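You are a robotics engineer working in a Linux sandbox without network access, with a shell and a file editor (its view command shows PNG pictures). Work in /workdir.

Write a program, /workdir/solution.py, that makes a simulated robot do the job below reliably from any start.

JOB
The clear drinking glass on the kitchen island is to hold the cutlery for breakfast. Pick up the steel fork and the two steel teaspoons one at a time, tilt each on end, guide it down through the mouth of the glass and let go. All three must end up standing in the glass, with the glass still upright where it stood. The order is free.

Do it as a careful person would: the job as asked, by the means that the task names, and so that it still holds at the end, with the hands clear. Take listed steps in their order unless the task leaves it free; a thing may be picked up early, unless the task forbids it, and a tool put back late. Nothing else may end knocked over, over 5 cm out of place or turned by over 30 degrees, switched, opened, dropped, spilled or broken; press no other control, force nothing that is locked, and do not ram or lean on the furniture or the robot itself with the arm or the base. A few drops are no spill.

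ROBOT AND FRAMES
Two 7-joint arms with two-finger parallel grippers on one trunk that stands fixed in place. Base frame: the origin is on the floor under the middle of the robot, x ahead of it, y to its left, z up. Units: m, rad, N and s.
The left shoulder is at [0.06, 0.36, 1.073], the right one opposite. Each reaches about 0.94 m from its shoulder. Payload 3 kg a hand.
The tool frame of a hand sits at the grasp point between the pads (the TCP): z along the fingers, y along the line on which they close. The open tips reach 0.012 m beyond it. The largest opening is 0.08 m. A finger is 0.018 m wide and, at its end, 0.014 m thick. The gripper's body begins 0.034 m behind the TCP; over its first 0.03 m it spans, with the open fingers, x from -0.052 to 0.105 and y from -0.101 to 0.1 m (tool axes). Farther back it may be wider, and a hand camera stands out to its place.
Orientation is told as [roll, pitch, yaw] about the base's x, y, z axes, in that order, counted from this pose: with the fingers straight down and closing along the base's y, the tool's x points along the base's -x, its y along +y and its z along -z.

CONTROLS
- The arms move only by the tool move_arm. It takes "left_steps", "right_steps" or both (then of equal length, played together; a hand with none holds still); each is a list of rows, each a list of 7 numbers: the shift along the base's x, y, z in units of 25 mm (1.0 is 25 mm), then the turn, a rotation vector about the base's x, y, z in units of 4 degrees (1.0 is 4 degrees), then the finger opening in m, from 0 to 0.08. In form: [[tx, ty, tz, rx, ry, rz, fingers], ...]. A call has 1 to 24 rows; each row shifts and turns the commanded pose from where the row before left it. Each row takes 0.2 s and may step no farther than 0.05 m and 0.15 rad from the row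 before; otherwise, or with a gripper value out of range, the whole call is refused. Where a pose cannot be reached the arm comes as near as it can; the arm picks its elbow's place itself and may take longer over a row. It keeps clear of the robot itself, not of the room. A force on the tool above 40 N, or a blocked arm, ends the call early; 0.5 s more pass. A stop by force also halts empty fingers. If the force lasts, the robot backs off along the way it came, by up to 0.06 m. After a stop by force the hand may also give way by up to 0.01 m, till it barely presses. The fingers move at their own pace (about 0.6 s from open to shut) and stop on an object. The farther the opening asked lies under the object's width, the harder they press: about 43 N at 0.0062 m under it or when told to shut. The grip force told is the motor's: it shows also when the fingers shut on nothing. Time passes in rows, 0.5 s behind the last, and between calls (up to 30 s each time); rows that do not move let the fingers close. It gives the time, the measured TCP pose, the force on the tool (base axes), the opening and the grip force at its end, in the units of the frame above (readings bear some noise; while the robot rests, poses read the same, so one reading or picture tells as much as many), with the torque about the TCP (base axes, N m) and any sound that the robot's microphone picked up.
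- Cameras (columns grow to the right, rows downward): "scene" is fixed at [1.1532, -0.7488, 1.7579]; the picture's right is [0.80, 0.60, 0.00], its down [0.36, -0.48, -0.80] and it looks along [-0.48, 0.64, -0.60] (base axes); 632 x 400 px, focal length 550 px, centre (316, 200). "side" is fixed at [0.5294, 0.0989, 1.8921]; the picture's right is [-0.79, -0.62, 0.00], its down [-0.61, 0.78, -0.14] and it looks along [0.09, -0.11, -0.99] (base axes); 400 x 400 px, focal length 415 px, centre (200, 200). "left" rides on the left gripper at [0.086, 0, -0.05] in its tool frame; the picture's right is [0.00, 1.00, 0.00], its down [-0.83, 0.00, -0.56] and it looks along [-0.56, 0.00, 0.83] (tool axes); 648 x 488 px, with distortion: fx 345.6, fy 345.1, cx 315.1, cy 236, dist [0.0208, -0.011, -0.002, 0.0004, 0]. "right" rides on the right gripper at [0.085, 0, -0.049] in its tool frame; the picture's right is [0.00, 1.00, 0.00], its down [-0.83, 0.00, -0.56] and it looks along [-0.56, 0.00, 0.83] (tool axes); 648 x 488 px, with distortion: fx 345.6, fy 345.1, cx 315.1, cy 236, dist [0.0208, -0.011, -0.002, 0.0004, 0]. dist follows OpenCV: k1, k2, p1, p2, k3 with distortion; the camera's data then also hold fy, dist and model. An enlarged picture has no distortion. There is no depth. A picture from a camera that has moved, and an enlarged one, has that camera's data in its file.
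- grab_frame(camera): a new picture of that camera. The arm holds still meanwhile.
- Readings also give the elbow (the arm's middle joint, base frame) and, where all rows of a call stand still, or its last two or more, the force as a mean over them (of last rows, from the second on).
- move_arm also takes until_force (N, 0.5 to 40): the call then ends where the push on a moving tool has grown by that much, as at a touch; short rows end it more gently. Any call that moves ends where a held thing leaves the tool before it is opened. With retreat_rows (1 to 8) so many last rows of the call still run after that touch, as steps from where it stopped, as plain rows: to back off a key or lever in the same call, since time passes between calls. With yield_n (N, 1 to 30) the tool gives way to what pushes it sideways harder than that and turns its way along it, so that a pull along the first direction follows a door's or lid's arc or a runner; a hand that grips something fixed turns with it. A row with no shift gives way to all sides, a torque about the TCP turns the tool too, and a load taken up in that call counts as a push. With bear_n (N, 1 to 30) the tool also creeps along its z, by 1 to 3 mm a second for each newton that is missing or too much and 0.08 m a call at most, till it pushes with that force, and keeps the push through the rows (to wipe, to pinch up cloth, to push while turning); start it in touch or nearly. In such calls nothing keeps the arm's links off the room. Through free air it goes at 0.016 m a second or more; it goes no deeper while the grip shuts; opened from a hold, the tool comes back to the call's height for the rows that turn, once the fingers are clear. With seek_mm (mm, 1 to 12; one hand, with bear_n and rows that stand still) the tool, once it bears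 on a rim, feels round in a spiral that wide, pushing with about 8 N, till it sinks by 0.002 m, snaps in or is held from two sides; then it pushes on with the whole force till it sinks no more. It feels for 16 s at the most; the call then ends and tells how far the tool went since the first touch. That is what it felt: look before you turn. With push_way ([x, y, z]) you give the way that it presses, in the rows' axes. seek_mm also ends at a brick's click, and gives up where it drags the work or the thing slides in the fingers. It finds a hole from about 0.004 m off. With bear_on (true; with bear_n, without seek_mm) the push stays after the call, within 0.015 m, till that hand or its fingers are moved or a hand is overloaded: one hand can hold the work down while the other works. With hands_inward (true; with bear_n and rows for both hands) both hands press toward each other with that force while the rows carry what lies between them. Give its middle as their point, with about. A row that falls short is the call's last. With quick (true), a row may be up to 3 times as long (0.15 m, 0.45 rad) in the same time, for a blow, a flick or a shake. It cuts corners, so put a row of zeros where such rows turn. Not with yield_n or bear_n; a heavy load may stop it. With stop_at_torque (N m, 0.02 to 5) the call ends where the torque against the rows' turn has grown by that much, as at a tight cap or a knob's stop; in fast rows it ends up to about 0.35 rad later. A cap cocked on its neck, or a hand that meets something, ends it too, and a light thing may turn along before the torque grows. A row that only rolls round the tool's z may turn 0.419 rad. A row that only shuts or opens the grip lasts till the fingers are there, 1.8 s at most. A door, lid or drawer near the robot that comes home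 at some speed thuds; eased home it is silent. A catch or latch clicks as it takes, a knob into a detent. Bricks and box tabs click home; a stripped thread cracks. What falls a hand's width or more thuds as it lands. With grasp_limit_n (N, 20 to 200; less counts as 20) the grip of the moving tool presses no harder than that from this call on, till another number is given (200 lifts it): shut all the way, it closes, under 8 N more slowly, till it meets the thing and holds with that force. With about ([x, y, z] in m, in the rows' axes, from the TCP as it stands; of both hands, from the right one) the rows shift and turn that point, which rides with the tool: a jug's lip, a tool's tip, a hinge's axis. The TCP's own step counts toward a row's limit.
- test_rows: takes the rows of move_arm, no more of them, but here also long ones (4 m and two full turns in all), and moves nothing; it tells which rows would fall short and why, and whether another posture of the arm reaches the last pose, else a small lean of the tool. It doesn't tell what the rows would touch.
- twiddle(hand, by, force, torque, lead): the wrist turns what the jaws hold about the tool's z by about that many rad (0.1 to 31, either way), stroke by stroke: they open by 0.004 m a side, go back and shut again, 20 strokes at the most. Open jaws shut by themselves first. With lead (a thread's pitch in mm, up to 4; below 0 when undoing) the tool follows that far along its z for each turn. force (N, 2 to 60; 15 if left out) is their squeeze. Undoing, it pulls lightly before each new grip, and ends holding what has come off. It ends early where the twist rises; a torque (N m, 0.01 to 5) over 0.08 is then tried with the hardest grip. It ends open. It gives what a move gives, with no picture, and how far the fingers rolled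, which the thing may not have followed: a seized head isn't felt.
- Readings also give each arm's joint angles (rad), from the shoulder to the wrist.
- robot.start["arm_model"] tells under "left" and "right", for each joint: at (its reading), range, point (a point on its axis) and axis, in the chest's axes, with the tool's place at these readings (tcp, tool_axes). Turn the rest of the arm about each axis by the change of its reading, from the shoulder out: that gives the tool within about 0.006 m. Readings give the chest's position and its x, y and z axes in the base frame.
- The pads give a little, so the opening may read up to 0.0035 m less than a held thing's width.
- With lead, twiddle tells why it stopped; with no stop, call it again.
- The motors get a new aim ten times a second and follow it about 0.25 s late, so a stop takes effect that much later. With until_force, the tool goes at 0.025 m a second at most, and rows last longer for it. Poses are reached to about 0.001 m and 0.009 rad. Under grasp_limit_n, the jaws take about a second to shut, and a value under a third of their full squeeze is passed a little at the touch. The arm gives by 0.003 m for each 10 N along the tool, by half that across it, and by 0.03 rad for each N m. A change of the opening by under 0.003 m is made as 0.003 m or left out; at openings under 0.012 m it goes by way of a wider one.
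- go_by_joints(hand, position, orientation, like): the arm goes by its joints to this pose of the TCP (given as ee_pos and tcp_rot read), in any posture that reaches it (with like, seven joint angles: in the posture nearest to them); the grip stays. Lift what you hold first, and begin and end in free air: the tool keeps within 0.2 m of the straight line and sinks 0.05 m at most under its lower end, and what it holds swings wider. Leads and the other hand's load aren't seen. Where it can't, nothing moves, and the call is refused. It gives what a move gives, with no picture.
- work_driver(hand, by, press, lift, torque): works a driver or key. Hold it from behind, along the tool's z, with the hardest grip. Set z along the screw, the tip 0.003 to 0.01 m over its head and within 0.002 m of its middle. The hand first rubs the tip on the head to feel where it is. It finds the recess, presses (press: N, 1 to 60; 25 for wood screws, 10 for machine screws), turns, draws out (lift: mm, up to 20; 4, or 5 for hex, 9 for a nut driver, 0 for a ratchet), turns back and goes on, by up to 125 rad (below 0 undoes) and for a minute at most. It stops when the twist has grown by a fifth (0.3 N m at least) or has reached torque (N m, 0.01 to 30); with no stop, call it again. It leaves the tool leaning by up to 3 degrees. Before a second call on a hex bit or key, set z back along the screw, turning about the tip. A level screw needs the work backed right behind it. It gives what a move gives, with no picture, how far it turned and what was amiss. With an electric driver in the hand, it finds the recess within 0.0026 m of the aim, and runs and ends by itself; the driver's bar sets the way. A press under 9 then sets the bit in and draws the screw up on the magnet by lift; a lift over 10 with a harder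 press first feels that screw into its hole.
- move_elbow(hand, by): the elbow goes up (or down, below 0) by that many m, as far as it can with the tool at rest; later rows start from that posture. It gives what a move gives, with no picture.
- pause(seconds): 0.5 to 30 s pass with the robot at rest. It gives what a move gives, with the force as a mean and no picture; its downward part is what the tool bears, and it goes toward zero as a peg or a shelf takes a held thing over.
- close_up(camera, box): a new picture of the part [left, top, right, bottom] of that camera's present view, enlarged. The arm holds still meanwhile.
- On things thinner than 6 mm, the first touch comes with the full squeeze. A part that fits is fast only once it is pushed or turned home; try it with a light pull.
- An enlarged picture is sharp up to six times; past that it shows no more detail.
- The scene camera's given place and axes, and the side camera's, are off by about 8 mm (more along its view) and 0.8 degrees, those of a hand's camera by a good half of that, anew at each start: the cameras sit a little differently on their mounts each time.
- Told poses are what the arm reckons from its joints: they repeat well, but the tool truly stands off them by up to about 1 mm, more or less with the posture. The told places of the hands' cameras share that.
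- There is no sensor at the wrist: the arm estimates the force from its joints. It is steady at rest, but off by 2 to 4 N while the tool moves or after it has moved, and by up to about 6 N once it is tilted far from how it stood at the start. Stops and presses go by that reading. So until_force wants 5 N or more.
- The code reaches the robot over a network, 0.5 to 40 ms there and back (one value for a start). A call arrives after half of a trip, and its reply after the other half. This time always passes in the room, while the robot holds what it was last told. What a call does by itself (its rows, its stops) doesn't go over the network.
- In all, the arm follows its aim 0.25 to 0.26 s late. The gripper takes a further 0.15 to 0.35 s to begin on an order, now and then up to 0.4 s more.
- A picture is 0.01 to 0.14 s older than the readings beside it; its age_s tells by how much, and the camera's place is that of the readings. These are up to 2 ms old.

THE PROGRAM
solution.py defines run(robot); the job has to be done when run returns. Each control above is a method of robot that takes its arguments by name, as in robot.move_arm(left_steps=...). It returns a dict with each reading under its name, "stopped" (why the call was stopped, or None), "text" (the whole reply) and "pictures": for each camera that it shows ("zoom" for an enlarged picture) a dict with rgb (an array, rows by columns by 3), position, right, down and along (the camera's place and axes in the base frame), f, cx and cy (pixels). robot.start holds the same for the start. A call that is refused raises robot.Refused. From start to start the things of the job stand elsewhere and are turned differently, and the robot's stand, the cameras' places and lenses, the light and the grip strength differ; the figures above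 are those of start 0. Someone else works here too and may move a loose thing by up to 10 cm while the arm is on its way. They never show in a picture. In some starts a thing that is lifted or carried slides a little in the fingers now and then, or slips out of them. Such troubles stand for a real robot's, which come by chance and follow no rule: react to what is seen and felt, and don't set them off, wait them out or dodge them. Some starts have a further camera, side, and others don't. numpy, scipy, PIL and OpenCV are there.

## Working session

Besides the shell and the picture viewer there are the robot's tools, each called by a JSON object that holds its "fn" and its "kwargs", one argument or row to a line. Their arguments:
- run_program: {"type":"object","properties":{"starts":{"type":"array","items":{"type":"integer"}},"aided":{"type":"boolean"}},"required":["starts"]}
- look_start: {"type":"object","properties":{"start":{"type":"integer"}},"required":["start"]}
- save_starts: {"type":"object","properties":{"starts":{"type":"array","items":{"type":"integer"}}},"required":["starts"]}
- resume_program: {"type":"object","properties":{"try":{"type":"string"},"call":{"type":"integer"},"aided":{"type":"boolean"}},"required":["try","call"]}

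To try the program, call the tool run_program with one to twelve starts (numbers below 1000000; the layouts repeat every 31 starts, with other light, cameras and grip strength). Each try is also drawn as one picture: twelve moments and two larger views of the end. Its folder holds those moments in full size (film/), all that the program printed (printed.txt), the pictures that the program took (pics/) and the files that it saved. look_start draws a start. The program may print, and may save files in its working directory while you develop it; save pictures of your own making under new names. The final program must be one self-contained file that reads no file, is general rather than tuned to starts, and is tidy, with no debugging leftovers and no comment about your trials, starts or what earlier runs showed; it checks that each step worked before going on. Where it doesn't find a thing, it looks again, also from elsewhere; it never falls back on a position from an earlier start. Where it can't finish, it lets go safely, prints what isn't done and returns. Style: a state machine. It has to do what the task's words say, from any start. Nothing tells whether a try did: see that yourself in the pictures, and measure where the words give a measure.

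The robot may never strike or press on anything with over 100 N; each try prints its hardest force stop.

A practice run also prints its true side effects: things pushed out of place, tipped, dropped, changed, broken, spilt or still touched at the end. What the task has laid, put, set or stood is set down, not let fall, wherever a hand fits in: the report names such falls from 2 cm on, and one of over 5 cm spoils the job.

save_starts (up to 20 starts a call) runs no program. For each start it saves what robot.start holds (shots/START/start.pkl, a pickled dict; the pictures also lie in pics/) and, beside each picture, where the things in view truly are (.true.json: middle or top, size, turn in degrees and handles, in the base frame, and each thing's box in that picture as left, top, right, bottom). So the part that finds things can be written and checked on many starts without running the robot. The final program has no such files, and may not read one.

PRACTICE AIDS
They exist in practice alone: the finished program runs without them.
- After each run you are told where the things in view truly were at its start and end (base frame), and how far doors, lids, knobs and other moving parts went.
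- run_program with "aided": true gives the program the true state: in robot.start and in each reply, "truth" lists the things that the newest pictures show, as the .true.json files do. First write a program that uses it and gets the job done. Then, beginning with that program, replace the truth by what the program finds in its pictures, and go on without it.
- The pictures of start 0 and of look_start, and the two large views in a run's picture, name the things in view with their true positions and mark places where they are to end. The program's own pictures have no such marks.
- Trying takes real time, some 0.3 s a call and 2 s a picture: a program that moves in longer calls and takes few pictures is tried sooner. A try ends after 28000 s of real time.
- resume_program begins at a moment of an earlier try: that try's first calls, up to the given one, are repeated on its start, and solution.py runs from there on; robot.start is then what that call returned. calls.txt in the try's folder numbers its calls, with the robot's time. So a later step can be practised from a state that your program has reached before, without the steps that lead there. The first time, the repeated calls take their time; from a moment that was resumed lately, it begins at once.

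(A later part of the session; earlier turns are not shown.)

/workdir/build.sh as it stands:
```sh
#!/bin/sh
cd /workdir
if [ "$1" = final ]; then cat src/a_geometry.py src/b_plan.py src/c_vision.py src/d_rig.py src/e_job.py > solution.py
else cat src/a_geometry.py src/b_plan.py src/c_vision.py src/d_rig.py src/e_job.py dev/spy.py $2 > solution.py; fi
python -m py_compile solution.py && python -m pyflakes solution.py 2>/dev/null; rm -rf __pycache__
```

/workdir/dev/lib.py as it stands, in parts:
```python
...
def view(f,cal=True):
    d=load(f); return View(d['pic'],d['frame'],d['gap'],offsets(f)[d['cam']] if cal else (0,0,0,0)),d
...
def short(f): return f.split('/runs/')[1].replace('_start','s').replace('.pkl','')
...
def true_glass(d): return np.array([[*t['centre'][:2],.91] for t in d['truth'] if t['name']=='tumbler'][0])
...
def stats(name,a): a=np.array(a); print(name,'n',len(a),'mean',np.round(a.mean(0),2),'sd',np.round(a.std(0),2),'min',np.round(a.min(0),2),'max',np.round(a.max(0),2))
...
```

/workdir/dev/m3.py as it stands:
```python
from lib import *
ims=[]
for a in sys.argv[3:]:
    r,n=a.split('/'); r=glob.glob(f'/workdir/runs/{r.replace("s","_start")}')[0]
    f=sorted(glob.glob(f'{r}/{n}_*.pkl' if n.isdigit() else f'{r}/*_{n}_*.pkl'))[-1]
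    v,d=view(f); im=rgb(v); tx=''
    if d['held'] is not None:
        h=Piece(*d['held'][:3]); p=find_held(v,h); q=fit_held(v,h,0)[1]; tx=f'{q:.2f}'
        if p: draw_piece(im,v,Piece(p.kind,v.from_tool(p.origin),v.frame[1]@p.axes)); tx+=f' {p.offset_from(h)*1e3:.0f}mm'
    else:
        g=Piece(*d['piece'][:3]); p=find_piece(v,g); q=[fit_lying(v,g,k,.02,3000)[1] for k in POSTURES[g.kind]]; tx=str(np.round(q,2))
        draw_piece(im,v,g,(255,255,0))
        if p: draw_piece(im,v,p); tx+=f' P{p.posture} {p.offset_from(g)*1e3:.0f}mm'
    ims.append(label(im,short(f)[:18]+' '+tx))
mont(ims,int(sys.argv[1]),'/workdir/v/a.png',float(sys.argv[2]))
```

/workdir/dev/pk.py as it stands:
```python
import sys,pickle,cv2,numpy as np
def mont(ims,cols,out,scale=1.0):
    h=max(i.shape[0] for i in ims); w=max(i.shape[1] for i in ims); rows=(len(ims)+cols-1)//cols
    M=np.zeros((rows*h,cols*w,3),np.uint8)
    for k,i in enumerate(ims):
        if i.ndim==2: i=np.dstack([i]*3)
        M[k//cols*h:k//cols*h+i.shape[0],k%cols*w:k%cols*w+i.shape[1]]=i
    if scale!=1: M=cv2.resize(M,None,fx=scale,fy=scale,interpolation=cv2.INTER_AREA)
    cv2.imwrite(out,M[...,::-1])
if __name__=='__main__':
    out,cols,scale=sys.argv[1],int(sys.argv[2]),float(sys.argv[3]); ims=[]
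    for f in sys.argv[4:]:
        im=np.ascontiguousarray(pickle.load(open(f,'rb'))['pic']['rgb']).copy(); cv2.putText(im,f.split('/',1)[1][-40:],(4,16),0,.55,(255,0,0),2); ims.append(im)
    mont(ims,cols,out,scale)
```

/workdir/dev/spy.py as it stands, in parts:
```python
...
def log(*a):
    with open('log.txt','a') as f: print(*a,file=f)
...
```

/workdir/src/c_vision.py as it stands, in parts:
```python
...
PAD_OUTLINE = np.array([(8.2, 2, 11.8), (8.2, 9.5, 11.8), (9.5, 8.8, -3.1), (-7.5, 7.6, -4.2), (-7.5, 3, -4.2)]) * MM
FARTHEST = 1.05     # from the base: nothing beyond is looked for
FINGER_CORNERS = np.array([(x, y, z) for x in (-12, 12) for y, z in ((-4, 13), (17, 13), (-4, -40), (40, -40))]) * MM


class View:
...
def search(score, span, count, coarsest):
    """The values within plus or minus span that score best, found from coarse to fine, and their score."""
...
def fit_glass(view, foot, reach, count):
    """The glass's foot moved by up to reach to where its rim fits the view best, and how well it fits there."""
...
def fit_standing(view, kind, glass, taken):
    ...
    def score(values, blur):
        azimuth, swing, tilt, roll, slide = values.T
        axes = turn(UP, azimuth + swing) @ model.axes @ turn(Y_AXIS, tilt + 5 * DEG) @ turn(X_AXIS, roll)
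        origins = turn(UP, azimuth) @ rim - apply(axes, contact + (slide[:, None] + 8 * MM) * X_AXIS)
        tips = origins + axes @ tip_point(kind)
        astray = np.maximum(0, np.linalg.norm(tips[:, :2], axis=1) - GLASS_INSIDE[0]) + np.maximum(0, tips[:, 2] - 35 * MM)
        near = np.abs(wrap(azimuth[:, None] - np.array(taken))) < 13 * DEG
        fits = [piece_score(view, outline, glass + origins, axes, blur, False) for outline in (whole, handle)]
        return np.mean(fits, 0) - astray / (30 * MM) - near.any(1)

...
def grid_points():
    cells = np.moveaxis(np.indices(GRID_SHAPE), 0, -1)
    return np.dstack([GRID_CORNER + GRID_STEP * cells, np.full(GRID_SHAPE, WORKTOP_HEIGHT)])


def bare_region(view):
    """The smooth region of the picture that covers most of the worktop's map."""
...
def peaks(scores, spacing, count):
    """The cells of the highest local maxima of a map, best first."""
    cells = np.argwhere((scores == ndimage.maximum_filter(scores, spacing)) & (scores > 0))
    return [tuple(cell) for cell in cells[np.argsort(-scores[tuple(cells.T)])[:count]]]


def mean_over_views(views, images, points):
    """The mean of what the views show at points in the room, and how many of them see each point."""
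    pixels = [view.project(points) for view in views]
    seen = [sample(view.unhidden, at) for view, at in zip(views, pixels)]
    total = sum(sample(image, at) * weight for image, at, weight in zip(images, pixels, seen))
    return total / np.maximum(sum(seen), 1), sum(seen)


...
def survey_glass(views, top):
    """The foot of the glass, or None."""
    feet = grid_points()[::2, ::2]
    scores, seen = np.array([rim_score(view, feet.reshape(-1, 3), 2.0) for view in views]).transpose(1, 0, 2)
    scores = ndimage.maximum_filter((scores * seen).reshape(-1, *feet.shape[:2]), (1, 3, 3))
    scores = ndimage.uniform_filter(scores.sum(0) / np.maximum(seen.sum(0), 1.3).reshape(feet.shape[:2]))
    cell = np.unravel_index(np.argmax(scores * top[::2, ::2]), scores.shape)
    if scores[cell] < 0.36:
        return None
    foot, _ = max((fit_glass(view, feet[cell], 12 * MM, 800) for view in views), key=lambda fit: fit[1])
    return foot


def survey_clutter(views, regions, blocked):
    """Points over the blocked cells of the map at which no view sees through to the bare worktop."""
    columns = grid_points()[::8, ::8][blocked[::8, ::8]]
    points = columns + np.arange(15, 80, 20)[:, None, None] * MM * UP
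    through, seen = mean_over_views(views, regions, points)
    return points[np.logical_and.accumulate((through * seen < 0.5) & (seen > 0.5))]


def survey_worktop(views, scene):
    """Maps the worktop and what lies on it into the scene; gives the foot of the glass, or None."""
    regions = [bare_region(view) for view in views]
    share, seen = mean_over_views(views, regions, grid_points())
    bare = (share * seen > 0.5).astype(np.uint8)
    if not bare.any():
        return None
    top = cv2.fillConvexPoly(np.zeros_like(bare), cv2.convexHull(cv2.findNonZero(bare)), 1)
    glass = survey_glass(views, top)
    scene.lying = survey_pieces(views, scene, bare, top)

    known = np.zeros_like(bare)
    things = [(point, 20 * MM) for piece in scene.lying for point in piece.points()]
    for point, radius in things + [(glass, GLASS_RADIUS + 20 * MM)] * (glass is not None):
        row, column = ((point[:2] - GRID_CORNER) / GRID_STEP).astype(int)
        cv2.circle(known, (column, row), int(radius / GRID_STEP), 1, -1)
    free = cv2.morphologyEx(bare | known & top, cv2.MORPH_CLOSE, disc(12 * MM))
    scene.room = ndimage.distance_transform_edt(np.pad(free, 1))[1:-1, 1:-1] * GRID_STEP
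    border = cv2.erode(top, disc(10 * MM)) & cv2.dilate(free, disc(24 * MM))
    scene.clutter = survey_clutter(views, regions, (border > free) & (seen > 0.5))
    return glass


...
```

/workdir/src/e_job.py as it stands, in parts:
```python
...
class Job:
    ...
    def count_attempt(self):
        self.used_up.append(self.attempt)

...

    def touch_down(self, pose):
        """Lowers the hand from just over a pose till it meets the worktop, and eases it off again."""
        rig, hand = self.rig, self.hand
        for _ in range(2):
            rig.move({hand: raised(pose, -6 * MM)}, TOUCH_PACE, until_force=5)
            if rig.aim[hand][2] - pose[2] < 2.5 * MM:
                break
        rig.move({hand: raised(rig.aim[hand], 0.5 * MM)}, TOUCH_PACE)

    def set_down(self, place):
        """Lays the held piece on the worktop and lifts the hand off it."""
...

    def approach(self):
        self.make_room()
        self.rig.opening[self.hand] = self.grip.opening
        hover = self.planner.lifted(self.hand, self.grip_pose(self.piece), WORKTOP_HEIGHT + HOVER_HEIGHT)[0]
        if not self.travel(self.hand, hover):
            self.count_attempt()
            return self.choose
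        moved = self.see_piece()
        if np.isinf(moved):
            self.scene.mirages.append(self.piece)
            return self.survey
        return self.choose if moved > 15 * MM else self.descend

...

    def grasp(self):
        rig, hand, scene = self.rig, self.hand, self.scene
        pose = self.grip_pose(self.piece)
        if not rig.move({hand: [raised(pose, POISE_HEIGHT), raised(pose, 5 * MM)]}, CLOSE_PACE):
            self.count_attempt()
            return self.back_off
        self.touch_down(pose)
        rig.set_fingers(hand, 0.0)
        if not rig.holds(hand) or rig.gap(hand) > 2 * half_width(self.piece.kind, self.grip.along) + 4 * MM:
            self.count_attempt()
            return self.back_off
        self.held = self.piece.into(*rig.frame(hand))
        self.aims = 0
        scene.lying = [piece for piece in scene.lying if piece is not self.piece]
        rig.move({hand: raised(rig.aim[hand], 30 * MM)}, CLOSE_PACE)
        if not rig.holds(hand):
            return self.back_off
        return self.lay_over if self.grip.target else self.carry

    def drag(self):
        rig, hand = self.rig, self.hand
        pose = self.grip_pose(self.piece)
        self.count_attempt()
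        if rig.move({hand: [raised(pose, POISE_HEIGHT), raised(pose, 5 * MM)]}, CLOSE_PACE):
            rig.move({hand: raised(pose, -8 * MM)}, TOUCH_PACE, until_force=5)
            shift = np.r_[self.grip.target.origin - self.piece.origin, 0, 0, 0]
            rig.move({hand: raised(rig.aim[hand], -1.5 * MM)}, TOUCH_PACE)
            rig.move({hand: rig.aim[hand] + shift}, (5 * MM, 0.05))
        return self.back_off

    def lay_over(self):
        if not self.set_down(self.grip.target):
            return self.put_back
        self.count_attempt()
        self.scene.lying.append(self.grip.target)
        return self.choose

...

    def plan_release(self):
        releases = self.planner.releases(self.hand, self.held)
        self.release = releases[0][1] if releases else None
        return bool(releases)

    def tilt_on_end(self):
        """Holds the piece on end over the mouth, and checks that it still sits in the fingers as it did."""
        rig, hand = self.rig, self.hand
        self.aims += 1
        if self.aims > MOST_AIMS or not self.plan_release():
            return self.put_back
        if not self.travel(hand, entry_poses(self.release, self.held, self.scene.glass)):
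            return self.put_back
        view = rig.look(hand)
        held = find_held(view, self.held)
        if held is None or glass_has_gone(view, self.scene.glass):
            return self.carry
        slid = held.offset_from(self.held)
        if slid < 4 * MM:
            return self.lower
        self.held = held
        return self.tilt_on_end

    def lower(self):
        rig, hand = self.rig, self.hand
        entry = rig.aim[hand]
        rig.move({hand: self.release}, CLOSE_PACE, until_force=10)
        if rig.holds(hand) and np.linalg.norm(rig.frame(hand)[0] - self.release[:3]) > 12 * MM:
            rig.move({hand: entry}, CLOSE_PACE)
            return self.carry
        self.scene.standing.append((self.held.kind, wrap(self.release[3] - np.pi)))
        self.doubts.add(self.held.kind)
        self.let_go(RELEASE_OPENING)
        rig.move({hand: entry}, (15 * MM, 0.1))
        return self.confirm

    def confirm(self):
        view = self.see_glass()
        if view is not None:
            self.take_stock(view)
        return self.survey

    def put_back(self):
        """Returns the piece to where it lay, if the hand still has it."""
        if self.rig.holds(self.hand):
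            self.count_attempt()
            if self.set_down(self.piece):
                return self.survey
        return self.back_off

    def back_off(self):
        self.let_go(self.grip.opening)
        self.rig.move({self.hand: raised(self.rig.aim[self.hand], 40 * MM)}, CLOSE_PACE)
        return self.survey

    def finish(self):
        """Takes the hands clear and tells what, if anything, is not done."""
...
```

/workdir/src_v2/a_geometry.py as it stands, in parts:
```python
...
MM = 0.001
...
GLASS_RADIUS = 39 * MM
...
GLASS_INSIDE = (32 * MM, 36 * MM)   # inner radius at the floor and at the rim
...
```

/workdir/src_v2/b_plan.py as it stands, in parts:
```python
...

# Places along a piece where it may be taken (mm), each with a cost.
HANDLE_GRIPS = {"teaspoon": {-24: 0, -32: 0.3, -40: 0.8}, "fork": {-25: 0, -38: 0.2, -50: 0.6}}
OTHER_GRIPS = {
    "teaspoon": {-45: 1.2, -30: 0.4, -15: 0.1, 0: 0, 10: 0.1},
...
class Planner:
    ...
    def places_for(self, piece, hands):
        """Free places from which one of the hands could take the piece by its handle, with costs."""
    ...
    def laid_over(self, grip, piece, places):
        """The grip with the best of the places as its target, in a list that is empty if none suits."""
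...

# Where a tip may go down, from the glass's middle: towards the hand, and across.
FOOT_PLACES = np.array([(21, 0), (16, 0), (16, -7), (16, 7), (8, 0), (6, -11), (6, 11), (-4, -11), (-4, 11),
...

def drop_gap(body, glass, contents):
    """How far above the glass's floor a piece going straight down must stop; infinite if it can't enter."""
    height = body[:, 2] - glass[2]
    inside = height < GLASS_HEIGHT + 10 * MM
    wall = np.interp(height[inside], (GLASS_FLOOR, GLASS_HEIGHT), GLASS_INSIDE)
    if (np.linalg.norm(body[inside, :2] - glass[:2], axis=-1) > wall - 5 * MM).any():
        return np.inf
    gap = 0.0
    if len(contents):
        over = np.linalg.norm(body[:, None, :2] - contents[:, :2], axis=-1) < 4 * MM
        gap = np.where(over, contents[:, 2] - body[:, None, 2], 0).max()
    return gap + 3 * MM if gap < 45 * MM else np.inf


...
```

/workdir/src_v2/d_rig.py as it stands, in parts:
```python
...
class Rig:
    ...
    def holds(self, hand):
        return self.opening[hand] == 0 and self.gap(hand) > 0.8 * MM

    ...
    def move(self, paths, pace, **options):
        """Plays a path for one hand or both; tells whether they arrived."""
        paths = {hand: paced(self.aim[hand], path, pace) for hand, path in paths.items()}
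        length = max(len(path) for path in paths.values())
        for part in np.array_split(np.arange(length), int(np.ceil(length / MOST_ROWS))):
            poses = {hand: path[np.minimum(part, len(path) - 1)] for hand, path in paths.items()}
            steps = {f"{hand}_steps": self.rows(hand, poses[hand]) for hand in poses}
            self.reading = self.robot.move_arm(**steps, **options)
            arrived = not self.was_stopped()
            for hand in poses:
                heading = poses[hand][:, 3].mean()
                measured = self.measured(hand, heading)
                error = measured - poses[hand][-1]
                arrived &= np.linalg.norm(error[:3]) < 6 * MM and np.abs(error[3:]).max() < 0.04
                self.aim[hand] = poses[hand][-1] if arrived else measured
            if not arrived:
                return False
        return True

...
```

```bash
cd /workdir && python - <<'EOF'
p='src/c_vision.py'; s=open(p).read()
old=s[s.index("    cell = np.unravel_index(np.argmax(scores * top[::2, ::2]), scores.shape)"):s.index("def survey_clutter")]
new='''    best, best_quality = None, 0.38
    for cell in peaks(scores * top[::2, ::2], 15, 3):
        fits = sorted((fit_glass(view, feet[cell], 12 * MM, 800) for view in views), key=lambda fit: -fit[1])
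        quality = (fits[0][1] + fits[1][1]) / 2
        if quality > best_quality:
            best, best_quality = fits[0][0], quality
    return best


'''
s=s.replace(old,new)
s=s.replace('''    for point, radius in things + [(glass, GLASS_RADIUS + 20 * MM)] * (glass is not None):
''','''    things += [(foot, GLASS_RADIUS + 20 * MM) for foot in (glass, scene.glass) if foot is not None][:1]
    for point, radius in things:
''')
s=s.replace('''        astray = np.maximum(0, np.linalg.norm(tips[:, :2], axis=1) - GLASS_INSIDE[0]) + np.maximum(0, tips[:, 2] - 35 * MM)
''','''        astray = (np.maximum(0, np.linalg.norm(tips[:, :2], axis=1) - GLASS_INSIDE[0])
                  + np.maximum(0, tips[:, 2] - 35 * MM))
''')
open(p,'w').write(s)
EOF
cd dev && cat > t_sg.py <<'EOF'
from lib import *
rows=[]
for r in sorted(glob.glob('/workdir/runs/0[01][0-9]_start*')):
    if int(r.split('/')[-1][:3])<8: continue
    al=sorted(glob.glob(f'{r}/*_survey_*.pkl'))
    for fs in (al[:2],al[-2:],al[-6:]):
        if len(fs)<2: continue
        vs=[view(f) for f in fs]
        try: g=true_glass(vs[0][1])
        except: continue
        views=[v for v,_ in vs]
        regions = [bare_region(view) for view in views]
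        share, seen = mean_over_views(views, regions, grid_points())
        bare = (share * seen > 0.5).astype(np.uint8)
        top = cv2.fillConvexPoly(np.zeros_like(bare), cv2.convexHull(cv2.findNonZero(bare)), 1)
        t=time.process_time(); f=survey_glass(views,top); t=time.process_time()-t
        feet=grid_points(); top2=top*(np.linalg.norm(feet-g,axis=-1)>.06); f2=survey_glass(views,top2)
        e=None if f is None else np.linalg.norm((f-g)[:2])*1e3
        if e is None or e>12 or f2 is not None: print(short(fs[0]),len(fs),e,f2,g)
        rows.append((e or 0,t))
stats('err,t',rows)
EOF
time python t_sg.py
```

```text
Still running in the background as job /tmp/bash_jobs.1000/6cd730aeb4e5 (pid 6412).
```

```bash
cat /tmp/bash_jobs.1000/6cd730aeb4e5/stdout /tmp/bash_jobs.1000/6cd730aeb4e5/stderr
```

```text
008s41/055_survey_left 2 None None [0.972 0.199 0.91 ]
008s46/156_survey_left 2 None None [ 0.9   -0.185  0.91 ]
012s15/055_survey_left 2 None None [ 0.9   -0.185  0.91 ]
018s24/046_survey_left 2 None None [ 0.943 -0.142  0.91 ]
019s55/091_survey_left 2 None None [ 0.943 -0.142  0.91 ]
err,t n 153 mean [4.15 2.06] sd [2.34 1.15] min [0.   1.14] max [9.53 4.  ]

real	11m0.557s
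user	10m0.668s
sys	1m30.551s
```

```bash
cd /workdir/runs && grep -n "STATE approach fork.* P[13] " */log.txt | cut -c1-160 | head -20; grep -n "STATE approach fork.* P2 " */log.txt | cut -c1-150 | head -40; cat ../dev/audit.py
```

```text
012_start18/log.txt:255:STATE approach fork [0.882 0.01 ] 169 P1 left s=10 f=180 l=40 r=0 c=5.26 o=0 -> [0.86607279 0.09820404] 169
012_start18/log.txt:272:STATE approach fork [0.873 0.013] 169 P1 left s=6 f=180 l=34 r=0 c=2.75 o=24 -> [ 0.7193263  -0.20857255] 140
012_start18/log.txt:275:STATE approach fork [0.891 0.008] 170 P1 left s=10 f=150 l=40 r=0 c=6.57 o=0 -> [0.87576297 0.09635453] 170
012_start18/log.txt:278:STATE approach fork [0.873 0.013] 169 P1 left s=6 f=180 l=34 r=0 c=2.87 o=24 -> [ 0.7193263  -0.20857255] 140
012_start18/log.txt:281:STATE approach fork [0.89  0.007] 171 P1 left s=6 f=158 l=34 r=0 c=6.39 o=24 -> [ 0.64602641 -0.03386609] -80
012_start18/log.txt:300:STATE approach fork [ 0.646 -0.034] -80 P1 right s=-25 f=0 l=34 r=0 c=0.03 o=28 
012_start19/log.txt:324:STATE approach fork [0.743 0.337] -37 P1 left s=-25 f=0 l=34 r=0 c=1.12 o=28 
012_start19/log.txt:386:STATE approach fork [0.766 0.309] 77 P3 left s=-25 f=0 l=34 r=0 c=0.31 o=28 
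012_start19/log.txt:405:STATE approach fork [0.766 0.31 ] 77 P3 left s=-38 f=0 l=34 r=0 c=0.91 o=28 
012_start19/log.txt:417:STATE approach fork [0.767 0.309] 77 P3 left s=-38 f=0 l=34 r=0 c=0.92 o=28 
012_start19/log.txt:429:STATE approach fork [0.766 0.309] 77 P3 left s=-10 f=0 l=20 r=0 c=0.42 o=24 -> [0.80356506 0.31217486] 60
012_start19/log.txt:441:STATE approach fork [0.767 0.311] 77 P3 left s=-10 f=0 l=20 r=0 c=0.41 o=24 -> [0.80356506 0.31217486] 60
012_start19/log.txt:453:STATE approach fork [0.766 0.309] 78 P3 left s=-10 f=180 l=20 r=0 c=0.49 o=24 -> [0.75770109 0.31171402] 20
012_start19/log.txt:465:STATE approach fork [0.766 0.309] 77 P3 left s=-10 f=180 l=20 r=0 c=0.49 o=24 -> [0.75770109 0.31171402] 20
012_start19/log.txt:477:STATE approach fork [0.766 0.308] 77 P3 left s=6 f=0 l=20 r=0 c=0.51 o=24 -> [0.80356506 0.31217486] 60
012_start19/log.txt:497:STATE approach fork [0.804 0.312] 60 P3 left s=-25 f=0 l=34 r=0 c=0.51 o=28 
012_start12/log.txt:261:STATE approach fork [0.637 0.293] -22 P2 left s=-50 f=180 l=20 r=0 c=0.88 o=24 -> [0.71902912 0.32550612] -80
012_start12/log.txt:283:STATE approach fork [0.719 0.326] -80 P2 left s=-25 f=0 l=34 r=0 c=0.02 o=28 
012_start17/log.txt:371:STATE approach fork [0.699 0.067] 17 P2 right s=-25 f=0 l=34 r=0 c=0.03 o=28 
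012_start18/log.txt:353:STATE approach fork [ 0.721 -0.159] 122 P2 right s=-25 f=0 l=34 r=0 c=0.05 o=28 
012_start19/log.txt:500:STATE approach fork [0.794 0.32 ] 64 P2 left s=-25 f=0 l=34 r=0 c=0.15 o=28 
019_start49/log.txt:218:STATE approach fork [ 0.774 -0.069] 62 P2 right s=-25 f=0 l=34 r=0 c=1.04 o=28 
019_start52/log.txt:281:STATE approach fork [0.757 0.037] 70 P2 left s=-50 f=180 l=20 r=0 c=1.42 o=24 -> [0.75474612 0.07808774] 20
019_start52/log.txt:293:STATE approach fork [0.757 0.037] 71 P2 left s=-50 f=180 l=20 r=0 c=1.34 o=24 -> [0.75474612 0.11808774] 20
019_start52/log.txt:305:STATE approach fork [0.757 0.037] 70 P2 left s=-50 f=180 l=34 r=0 c=1.53 o=24 -> [ 0.67902912 -0.00550612] 80
019_start52/log.txt:317:STATE approach fork [0.757 0.037] 71 P2 left s=-50 f=180 l=34 r=0 c=1.53 o=24 -> [ 0.67902912 -0.00550612] 80
019_start52/log.txt:329:STATE approach fork [0.757 0.037] 70 P2 right s=-50 f=180 l=0 r=0 c=1.55 o=24 -> [0.75474612 0.03808774] 20
019_start52/log.txt:352:STATE approach fork [0.755 0.038] 20 P2 right s=-25 f=0 l=34 r=0 c=0.03 o=28 
019_start56/log.txt:372:STATE approach fork [0.664 0.165] 9 P2 left s=-25 f=0 l=34 r=0 c=0.03 o=28 
019_start57/log.txt:185:STATE approach fork [ 0.685 -0.039] 98 P2 right s=-50 f=180 l=20 r=0 c=0.82 o=24 -> [0.63902912 0.03449388] 80
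019_start57/log.txt:204:STATE approach fork [0.639 0.034] 80 P2 left s=-25 f=0 l=34 r=0 c=0.02 o=28 
019_start57/log.txt:208:STATE approach fork [0.635 0.02 ] 80 P2 left s=-25 f=0 l=34 r=0 c=0.02 o=28 
019_start60/log.txt:403:STATE approach fork [ 0.764 -0.288] 78 P2 right s=-25 f=0 l=34 r=0 c=0.02 o=28 
019_start61/log.txt:379:STATE approach fork [0.766 0.303] -18 P2 left s=-25 f=0 l=34 r=0 c=1.02 o=28 
import glob,re,sys,collections,numpy as np
C=collections.Counter(); odd=[]
for f in sorted(glob.glob(f'/workdir/runs/{sys.argv[1]}_start*/log.txt')):
    name=f.split('/')[-2]; blocks=[]
    for l in open(f):
        if l.startswith('STATE'): blocks.append([l.split()[1],l])
        elif blocks: blocks[-1][1]+=l
    for i,(a,b) in enumerate(zip(blocks,blocks[1:])):
        why='slip' if 'held thing left' in a[1] else 'chaos' if 'CHAOS' in a[1] else ''
        if a[0]=='put_back' and 'move' not in a[1]: why='empty'
        k=(a[0],b[0],why); C[k]+=1
        calls=re.findall(r'\[(\d+)\] t=',a[1])
        if not why and k[:2] in {('descend','back_off'),('carry','put_back'),('tilt_on_end','carry'),('tilt_on_end','put_back'),('lower','carry'),('grasp','back_off'),('approach','survey'),('approach','choose'),('lay_over','put_back'),('look_into_glass','survey')}: odd.append((k[:2],name.replace('_start','s'),calls[-1:] ))
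        if a[0]=='survey' and b[0]=='look_into_glass' and i>0: odd.append((k[:2],name.replace('_start','s'),calls[-1:]))
for k in sorted(C): print(' '.join(k),C[k],end='; ')
print()
G=collections.defaultdict(list)
for k,n,c in odd: G[k].append(n+':'+''.join(c))
for k in G: print(k,' '.join(G[k]))
```

```bash
cd /workdir && python - <<'EOF'
p='src/e_job.py'; s=open(p).read()
old=s[s.index("    def put_back(self):"):s.index("    def back_off(self):")]
new='''    def put_back(self):
        """Returns the piece to where it lay, or else to a free place, if the hand still has it."""
        rig, planner = self.rig, self.planner
        if rig.holds(self.hand):
            self.count_attempt()
            if self.set_down(self.piece):
                return self.survey
        if rig.holds(self.hand):
            ways = planner.laid_over(self.grip, self.piece, planner.places_for(self.piece, {self.hand: 0.0}))
            if ways and self.set_down(ways[0].target):
                return self.survey
        return self.back_off

'''
s=s.replace(old,new)
s=s.replace('''    def approach(self):
''','''    def approach(self):
        """Brings the open hand over the piece and finds it anew."""
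''')
s=s.replace('''    def grasp(self):
''','''    def grasp(self):
        """Feels for the worktop, shuts the fingers and lifts; their gap tells whether they have the piece."""
''')
s=s.replace('''    def drag(self):
''','''    def drag(self):
        """Draws a piece that is hemmed in to where there is more room; the next survey shows how far it came."""
''')
s=s.replace('''    def lay_over(self):
''','''    def lay_over(self):
        """Lays the piece where it can be taken by its handle."""
''')
s=s.replace('''    def lower(self):
''','''    def lower(self):
        """Guides the piece down into the glass and lets go; if it is held up on the way, takes it out again."""
''')
s=s.replace('''    def confirm(self):
''','''    def confirm(self):
        """Checks that the piece stands in the glass."""
''')
s=s.replace('''    def back_off(self):
''','''    def back_off(self):
        """Opens the hand and lifts it clear."""
''')
# plan_release is a helper, not a state
old=s[s.index("    def plan_release(self):"):s.index("    def tilt_on_end(self):")]
s=s.replace(old,'')
s=s.replace("    def touch_down(self, pose):",old+"    def touch_down(self, pose):")
open(p,'w').write(s)
p='src/d_rig.py'; s=open(p).read()
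s=s.replace('''            self.reading = self.robot.move_arm(**steps, **options)
            arrived''','''            try:
                self.reading = self.robot.move_arm(**steps, **options)
            except self.robot.Refused:
                return False
            arrived''')
open(p,'w').write(s)
p='src/b_plan.py'; s=open(p).read()
old=s[s.index("# Where a tip may go down"):s.index("def drop_gap")]
s=s.replace(old,'')
s=s.replace('''# Places along a piece where it may be taken''',old.rstrip()+'''

# Places along a piece where it may be taken''')
open(p,'w').write(s)
p='src/c_vision.py'; s=open(p).read()
s=s.replace('''FARTHEST = 1.05     # from the base: nothing beyond is looked for
''','')
s=s.replace('''(40, -40))]) * MM
''','''(40, -40))]) * MM
FARTHEST = 1.05     # from the base: no cutlery is looked for beyond
''')
open(p,'w').write(s)
EOF
./build.sh final; awk 'length>120{print FILENAME": "FNR": "length}' src/*.py; sed -n 296,312p runs/012_start18/log.txt | cut -c1-170; echo; sed -n 378,392p runs/012_start19/log.txt | cut -c1-170;  grep -n "STATE survey" -A3 runs/012_start18/log.txt | sed -n 50,70p | cut -c1-120; head -5 runs/012_start18/calls.txt
```

```text
  [302] t=515.8 l move n=1 [ 0.6355 -0.0421  0.9274] h=75 l=34 r=0 gap=24.0 F=[0.4, 2.3, 2.7]  
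      truth ('fork', (0.638, -0.033, 0.921), -105.0, 0)
  [303] t=517.1 l move n=4 [ 0.6357 -0.0417  0.968 ] h=75 l=34 r=0 gap=24.0 F=[-0.1, -0.2, -0.1]  
STATE choose 
STATE approach fork [ 0.646 -0.034] -80 P1 right s=-25 f=0 l=34 r=0 c=0.03 o=28 
  [305] t=523.3 l move n=19 [0.4212 0.4794 1.3404] h=152 l=0 r=0 gap=24.0 F=[-0.2, 1.5, -1.3]  
  [307] t=527.0 r move n=16 [ 0.6343 -0.0131  1.0387] h=-87 l=34 r=0 gap=27.8 F=[-0.2, 1.5, 0.1]  
STATE choose 
STATE approach fork [ 0.638 -0.034] -104 P0 right s=-25 f=0 l=34 r=0 c=0.27 o=28 
  [310] t=531.0 r move n=4 [ 0.6451 -0.0117  1.0385] h=-103 l=34 r=0 gap=27.8 F=[-0.9, 0.2, 1.5]  
STATE descend 
  [312] t=533.0 r move n=6 [ 0.6446 -0.0117  0.9491] h=-105 l=34 r=0 gap=27.8 F=[-0.3, 1.7, 0.4]  
STATE grasp 
  [314] t=534.5 r move n=3 [ 0.6454 -0.0108  0.9281] h=-105 l=34 r=0 gap=27.8 F=[-0.7, 2.1, 1.7]  
  [315] t=536.4 r move n=11 [ 0.6455 -0.0105  0.9254] h=-105 l=34 r=0 gap=27.8 F=[-0.8, 2.6, 2.6] STOP in row 7 (right hand): the force on the tool changed by as much as 
  [316] t=537.1 r move n=1 [ 0.6455 -0.0105  0.9254] h=-105 l=34 r=0 gap=27.8 F=[-0.9, 2.5, 2.4]  
  [317] t=538.2 r move n=1 [ 0.6454 -0.0105  0.9254] h=-105 l=34 r=0 gap=7.7 F=[-1.0, 2.6, 2.0] | fork in tool [17  1 17] pitch 34  

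STATE back_off 
  [368] t=589.8 l move n=1 [0.7563 0.2901 0.936 ] h=80 l=34 r=-1 gap=28.0 F=[-0.1, 1.8, -0.3]  
      truth ('teaspoon', (0.708, 0.074, 0.977), -140.0, 131)
  [369] t=591.1 l move n=4 [0.7553 0.2907 0.97  ] h=80 l=34 r=-0 gap=28.0 F=[1.4, -0.4, -1.9]  
STATE survey 
  [371] t=595.7 l move n=20 [0.5697 0.1906 1.3403] h=180 l=-4 r=0 gap=19.9 F=[1.6, 2.2, -1.8]  
  [373] t=598.9 r move n=9 [ 0.569  -0.1909  1.3389] h=180 l=-4 r=-1 gap=19.6 F=[-2.3, 1.7, 2.1]  
STATE choose 
STATE approach fork [0.766 0.309] 77 P3 left s=-25 f=0 l=34 r=0 c=0.31 o=28 
  [377] t=610.3 r move n=9 [ 0.4189 -0.4797  1.3391] h=-151 l=-0 r=-0 gap=19.6 F=[0.7, -1.5, 0.1]  
  [379] t=614.5 l move n=18 [0.7526 0.2875 1.0403] h=83 l=34 r=0 gap=28.0 F=[0.7, 1.4, -0.3]  
STATE descend 
  [381] t=616.8 l move n=7 [0.7609 0.297  0.9508] h=83 l=34 r=0 gap=28.0 F=[0.3, 1.0, -0.4]  
STATE grasp 
  [383] t=618.5 l move n=3 [0.7595 0.2979 0.9362] h=82 l=34 r=0 gap=28.0 F=[0.6, -0.8, 0.0] STOP in row 3 (left hand): the arm was blocked (forearm on something outside);
--
324:STATE survey 
325-  [325] t=550.4 r move n=15 [ 0.5712 -0.1897  1.3397] h=180 l=-4 r=0 gap=19.8 F=[0.1, 0.4, -0.5]  
326-  [327] t=553.5 l move n=9 [0.5707 0.1916 1.3411] h=-180 l=-4 r=-0 gap=20.0 F=[-1.5, -0.6, -0.4]  
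327-STATE choose 
--
360:STATE survey 
361-  [362] t=613.0 r move n=15 [ 0.5701 -0.1886  1.3402] h=180 l=-4 r=0 gap=19.5 F=[-1.2, 0.4, 0.5]  
362-  [364] t=616.2 l move n=9 [0.5704 0.192  1.3414] h=180 l=-4 r=0 gap=20.0 F=[0.7, -1.2, -0.5]  
363-STATE choose 
--
392:STATE survey 
393-  [395] t=664.0 r move n=9 [ 0.5715 -0.1895  1.3402] h=180 l=-4 r=-0 gap=20.5 F=[0.4, 0.1, 0.6]  
394-  [397] t=666.3 l move n=9 [0.5708 0.1902 1.3401] h=-180 l=-4 r=-0 gap=20.0 F=[-0.4, 3.4, 0.6]  
395-STATE choose 
1 0.6 s test_rows
2 2.0 s move_arm
3 2.1 s test_rows
4 3.2 s move_arm
5 3.2 s grab_frame
```

```bash
cd /workdir && printf "RESUME='012_start19'\nJOINTS=True\n" > dev/x.py && ./build.sh dev dev/x.py; grep -n "tumbler" runs/012_start19/log.txt | head -5; sed -n 370,376p runs/012_start19/calls.txt
```

```text
6:      truth ('tumbler', (0.693, 0.069, 0.956), 82.0, 0)
377:      truth ('tumbler', (0.693, 0.07, 0.956), 82.0, 1)
395:      truth ('tumbler', (0.694, 0.069, 0.956), 82.0, 0)
510:      truth ('tumbler', (0.695, 0.069, 0.956), 82.0, 0)
535:      truth ('tumbler', (0.696, 0.069, 0.956), 82.0, 0)
370 591.2 s test_rows
371 595.7 s move_arm
372 595.8 s test_rows
373 598.9 s move_arm
374 599.0 s grab_frame
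375 599.0 s grab_frame
376 607.2 s test_rows
```

{"fn": "resume_program", "kwargs": {
  "try": "012_start19",
  "call": 373,
  "aided": true
}}

```text
start 19: the program ran to its end; ended at 691 s after 57 calls; force stops 0; side effects: none; picture: runs/020_start19/film.png
truly, at the start (base frame, m): fork middle [0.83, 0.147, 0.921], turned -136.0 degrees; tumbler middle [0.693, 0.069, 0.956], turned 82.0 degrees; teaspoon middle [0.804, -0.059, 0.917], turned -158.0 degrees; teaspoon middle [0.665, -0.194, 0.917], turned -100.0 degrees
truly, at the end (base frame, m): fork middle [0.704, 0.038, 0.998], turned 109.0 degrees; tumbler middle [0.693, 0.069, 0.956], turned 82.0 degrees; teaspoon middle [0.707, 0.07, 0.977], turned 179.0 degrees; teaspoon middle [0.709, 0.073, 0.977], turned -141.0 degrees
truly, parts that move: island middle top drawer slides from 0 (shut) to 360 (open) mm: 0 at the start, 0 to 0 on the way, 0 at the end; island right drawer slides from 0 (shut) to 360 (open) mm: 0 at the start, 0 to 0 on the way, 0 at the end; island middle second drawer slides from 0 (shut) to 360 (open) mm: 0 at the start, 0 to 0 on the way, 0 at the end; kitchen scale tare button slides from 0 (shut) to 2 (open) mm: -0 at the start, -0 to -0 on the way, -0 at the end; island left drawer slides from 0 (shut) to 360 (open) mm: 0 at the start, 0 to 0 on the way, 0 at the end; dial turns from 0 (shut) to 355 (open) degrees: 0 at the start, 0 to 0 on the way, 0 at the end
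Done: the fork and both teaspoons stand in the glass.
```

```bash
cd /workdir && cut -c1-230 runs/020_start19/log.txt | sed 's/J=.*ik=\[[^]]*\]//' | grep -v "^  \[.*move n=[0-9]* .*l=-4" | sed -n 1,70p | cut -c1-170; cd dev; ls ../runs/020_start19 | grep pkl | tr '\n' ' '; python m3.py 3 0.7 020s19/approach 020s19/descend 020s19/carry 020s19/tilt_on_end
```

```text
STATE survey 
      truth ('fork', (0.759, 0.316, 0.912), 80.0, 175)
      truth ('teaspoon', (0.707, 0.071, 0.977), 180.0, 123)
      truth ('teaspoon', (0.709, 0.074, 0.977), -141.0, 131)
      truth ('tumbler', (0.693, 0.069, 0.956), 82.0, 0)
  [4] t=604.0 r go_b n=0 [ 0.57   -0.1897  1.3395] h=-180 l=-4 r=0 gap=19.6 F=[0.3, -0.3, 3.2]   
  [10] t=614.5 r move n=5 [ 0.6004 -0.3201  1.3006] h=-151 l=1 r=-0 gap=19.6 F=[0.5, -0.4, 0.9]   
  [12] t=616.0 l move n=5 [0.5996 0.3193 1.2997] h=151 l=-0 r=0 gap=19.9 F=[1.0, -0.9, 0.3]   
  [13] t=616.8 l move n=1 [0.5994 0.3194 1.2999] h=152 l=-0 r=-0 gap=19.9 F=[0.6, -0.4, 0.3]   
  [14] t=620.5 l go_b n=0 [0.6003 0.32   1.3002] h=151 l=-0 r=0 gap=19.9 F=[0.2, 0.8, 0.5]   
  [16] t=621.3 l move n=1 [0.6002 0.3203 1.3003] h=151 l=-0 r=0 gap=19.9 F=[0.3, 1.0, 0.4]   
  [20] t=632.5 r move n=7 [ 0.6203 -0.2197  1.2998] h=157 l=2 r=0 gap=19.6 F=[-0.3, -1.6, 0.9]   
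  [22] t=634.5 l move n=7 [0.6197 0.2201 1.2997] h=-157 l=2 r=-0 gap=19.9 F=[0.6, 0.4, -1.0]   
STATE look_into_glass 
  [26] t=647.5 r move n=9 [ 0.4204 -0.4803  1.3398] h=-151 l=0 r=-0 gap=19.6 F=[0.7, -1.0, 3.2]   
STATE choose 
STATE approach fork [0.758 0.316] 80 P2 left s=-25 f=0 l=20 r=0 c=0.11 o=28 
  [31] t=656.6 l move n=20 [0.7554 0.2966 1.0395] h=80 l=20 r=-0 gap=28.0 F=[0.5, 0.6, -0.9]   
STATE descend 
  [33] t=658.8 l move n=6 [0.7574 0.2959 0.9509] h=81 l=20 r=-0 gap=28.0 F=[1.1, 0.5, -0.9]   
STATE grasp 
  [35] t=660.4 l move n=3 [0.7577 0.2959 0.9303] h=81 l=20 r=-0 gap=28.0 F=[1.1, 1.0, -0.7]   
  [36] t=662.7 l move n=11 [0.7577 0.2962 0.9243] h=81 l=20 r=0 gap=27.6 F=[0.0, 0.0, -0.2]  STOP in row 9 (left hand): the force o
  [37] t=663.5 l move n=1 [0.7577 0.2962 0.9243] h=81 l=20 r=-0 gap=28.0 F=[0.0, 0.2, -0.5]   
  [38] t=664.8 l move n=1 [0.7578 0.2963 0.9244] h=81 l=20 r=-0 gap=7.3 F=[0.3, 0.2, -0.6]  | fork in tool [14  0 18] pitch 195  
  [39] t=666.0 l move n=3 [0.757  0.2955 0.9549] h=81 l=20 r=-0 gap=7.3 F=[-0.5, 0.9, -1.0]  | fork in tool [14  0 19] pitch 195 
STATE carry 
STATE tilt_on_end 
  [44] t=674.5 l move n=15 [0.6887 0.0875 1.133 ] h=106 l=-64 r=0 gap=7.3 F=[-1.3, 4.8, -2.0]  | fork in tool [14 -1 19] pitch 38 
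STATE lower 
  [46] t=679.0 l move n=10 [0.6962 0.0644 1.0448] h=106 l=-51 r=-0 gap=7.3 F=[0.5, 4.8, -1.0]  | fork in tool [14 -1 19] pitch 63 
  [47] t=680.1 l move n=1 [0.6957 0.0645 1.0449] h=106 l=-51 r=-0 gap=20.3 F=[0.8, 5.0, -0.7]   
      truth ('fork', (0.704, 0.038, 0.998), 109.0, 135)
      truth ('teaspoon', (0.707, 0.07, 0.977), 179.0, 123)
      truth ('teaspoon', (0.709, 0.073, 0.977), -141.0, 131)
  [48] t=682.0 l move n=7 [0.6892 0.0885 1.1329] h=106 l=-63 r=-0 gap=20.3 F=[-1.7, 4.6, -2.5]   
STATE confirm 
STATE survey 
  [55] t=690.9 r move n=9 [ 0.5706 -0.1901  1.3399] h=180 l=-3 r=0 gap=19.6 F=[0.0, -0.8, -0.9]   
STATE choose 
STATE finish 
001_survey_left.pkl 002_survey_right.pkl 003_survey_left.pkl 004_survey_right.pkl 005_survey_left.pkl 006_survey_right.pkl 007_look_into_glass_left.pkl 008_approach_left.pkl 009_descend_left.pkl 010_carry_left.pkl 011_tilt_on_end_left.pkl 012_confirm_left.pkl 013_survey_left.pkl 014_survey_right.pkl 
```

View /workdir/v/a.png

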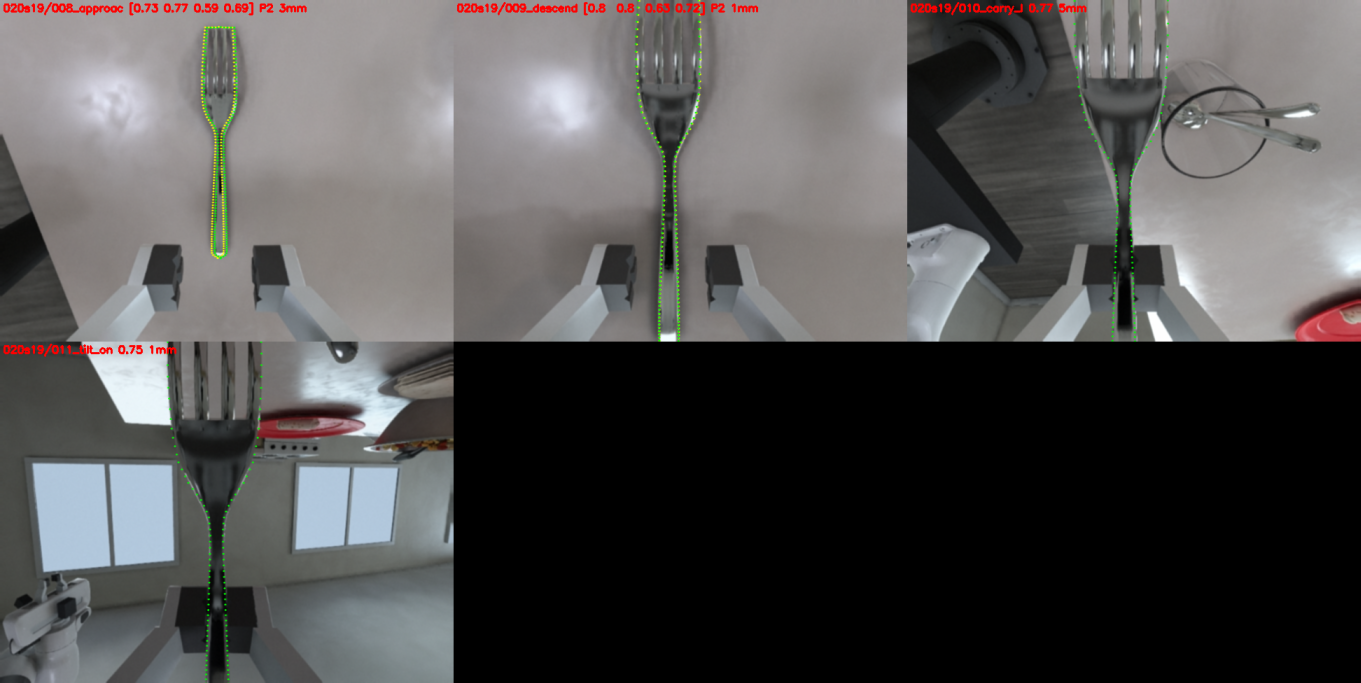

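```bash
cd /workdir/runs && python - <<'EOF'
import glob,re
for f in sorted(glob.glob('*/log.txt')):
    last=None
    for i,l in enumerate(open(f)):
        m=re.search(r"\[(\d+)\] t=",l)
        if m: last=m.group(1)
        m=re.search(r"truth \('(\w+)', \(([-\d.]+), ([-\d.]+), ([-\d.]+)\), ([-\d.]+), ([-\d.]+)\)",l)
        if m and m.group(1)!='tumbler' and float(m.group(4))<.945 and 25<float(m.group(6))<155: print(f,i,last,l.strip())
EOF
```

```text
007_start22/log.txt 1476 1434 truth ('teaspoon', (0.719, -0.198, 0.943), -56.0, 30)
008_start46/log.txt 434 436 truth ('fork', (0.828, -0.137, 0.919), -141.0, 99)
012_start16/log.txt 65 66 truth ('teaspoon', (0.667, -0.098, 0.915), -24.0, 150)
012_start23/log.txt 131 123 truth ('teaspoon', (0.754, -0.162, 0.933), 11.0, 151)
```

```bash
cd /workdir/runs && sed -n 428,446p 008_start46/log.txt | cut -c1-170; grep -n "truth ('fork" 008_start46/log.txt | tail -8;  ls 008_start46/000_start.pk
```

```text
STATE grasp 
  [431] t=686.8 r move n=3 [ 0.8073 -0.1508  0.9296] h=22 l=34 r=-0 gap=44.0 F=[-0.7, -1.7, 2.7]  
  [432] t=689.2 r move n=11 [ 0.8071 -0.1513  0.9252] h=22 l=34 r=0 gap=44.0 F=[-0.5, -2.1, 2.2] STOP in row 10 (right hand): the force on the tool changed by as much as 
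  [433] t=690.4 r move n=1 [ 0.8073 -0.1512  0.9271] h=22 l=34 r=-0 gap=22.0 F=[-0.7, -1.1, 5.1] | fork in tool [29 -6 26] pitch 44  
  [434] t=691.5 r move n=3 [ 0.8068 -0.1514  0.9551] h=22 l=34 r=0 gap=2.2 F=[0.1, -0.4, 1.2] | fork in tool [24 -7 35] pitch 123  
STATE lay_over 
  [436] t=692.8 r move n=15 [ 0.7595 -0.1586  0.9949] h=22 l=20 r=-0 gap=0.0 F=[-0.8, -2.7, 1.0] STOP in row 3 (right hand): the held thing left the tool; the commanded p
      truth ('fork', (0.828, -0.137, 0.919), -141.0, 99)
STATE put_back 
STATE back_off 
  [437] t=693.9 r move n=1 [ 0.7594 -0.1582  0.9951] h=22 l=20 r=-0 gap=43.7 F=[-1.2, -2.4, 1.1]  
  [438] t=695.2 r move n=4 [ 0.7594 -0.1589  1.035 ] h=22 l=20 r=-0 gap=43.7 F=[0.1, -0.7, 0.4]  
STATE survey 
  [440] t=698.9 r move n=15 [ 0.6678 -0.1735  1.2053] h=-76 l=9 r=-0 gap=19.8 F=[0.5, -2.6, 0.3]  
  [441] t=702.4 r move n=15 [ 0.5683 -0.1904  1.3416] h=180 l=-4 r=-0 gap=19.8 F=[0.7, -2.2, 1.4]  
  [443] t=705.5 l move n=9 [0.5691 0.1906 1.3383] h=-180 l=-5 r=-0 gap=20.3 F=[0.1, 0.1, 0.3]  
STATE choose 
STATE approach fork [ 0.834 -0.133] -140 right s=46 f=180 l=34 r=0 c=3.37 -> [ 0.68 -0.16] 100
  [447] t=716.6 l move n=9 [0.4189 0.4797 1.3388] h=152 l=-1 r=-0 gap=20.3 F=[-0.6, 1.3, 0.7]  
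3:      truth ('fork', (0.676, 0.112, 0.921), 21.0, 0)
330:      truth ('fork', (0.668, 0.114, 0.925), 21.0, 4)
333:      truth ('fork', (0.668, 0.114, 0.921), 20.0, 0)
354:      truth ('fork', (0.752, -0.077, 0.921), -103.0, 0)
378:      truth ('fork', (0.68, -0.121, 0.921), -80.0, 0)
392:      truth ('fork', (0.682, -0.114, 0.921), -85.0, 0)
413:      truth ('fork', (0.837, -0.121, 0.921), -136.0, 0)
435:      truth ('fork', (0.828, -0.137, 0.919), -141.0, 99)
008_start46/000_start.pk
```

```bash
cd /workdir && printf "RESUME='008_start46'\nJOINTS=False\n" > dev/x.py && ./build.sh dev dev/x.py
```

```text
(no output)
```

{"fn": "resume_program", "kwargs": {
  "try": "008_start46",
  "call": 443,
  "aided": true
}}

```text
start 46: the program ran to its end; ended at 1011 s after 163 calls; force stops 1, the hardest at 40 N; side effects: none; picture: runs/021_start46/film.png
truly, at the start (base frame, m): fork middle [0.676, 0.112, 0.921], turned 21.0 degrees; tumbler middle [0.9, -0.185, 0.956], turned 175.0 degrees; teaspoon middle [0.751, -0.261, 0.917], turned 45.0 degrees; teaspoon middle [0.636, -0.083, 0.917], turned 46.0 degrees
truly, at the end (base frame, m): fork middle [0.926, -0.167, 1.001], turned -155.0 degrees; tumbler middle [0.9, -0.185, 0.956], turned 176.0 degrees; teaspoon middle [0.913, -0.175, 0.978], turned -177.0 degrees; teaspoon middle [0.919, -0.19, 0.981], turned -150.0 degrees
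truly, parts that move: island right drawer slides from 0 (shut) to 360 (open) mm: 0 at the start, 0 to 0 on the way, 0 at the end; island middle top drawer slides from 0 (shut) to 360 (open) mm: 0 at the start, 0 to 0 on the way, 0 at the end; island middle second drawer slides from 0 (shut) to 360 (open) mm: 0 at the start, 0 to 0 on the way, 0 at the end
Not done: a teaspoon was not found.
```

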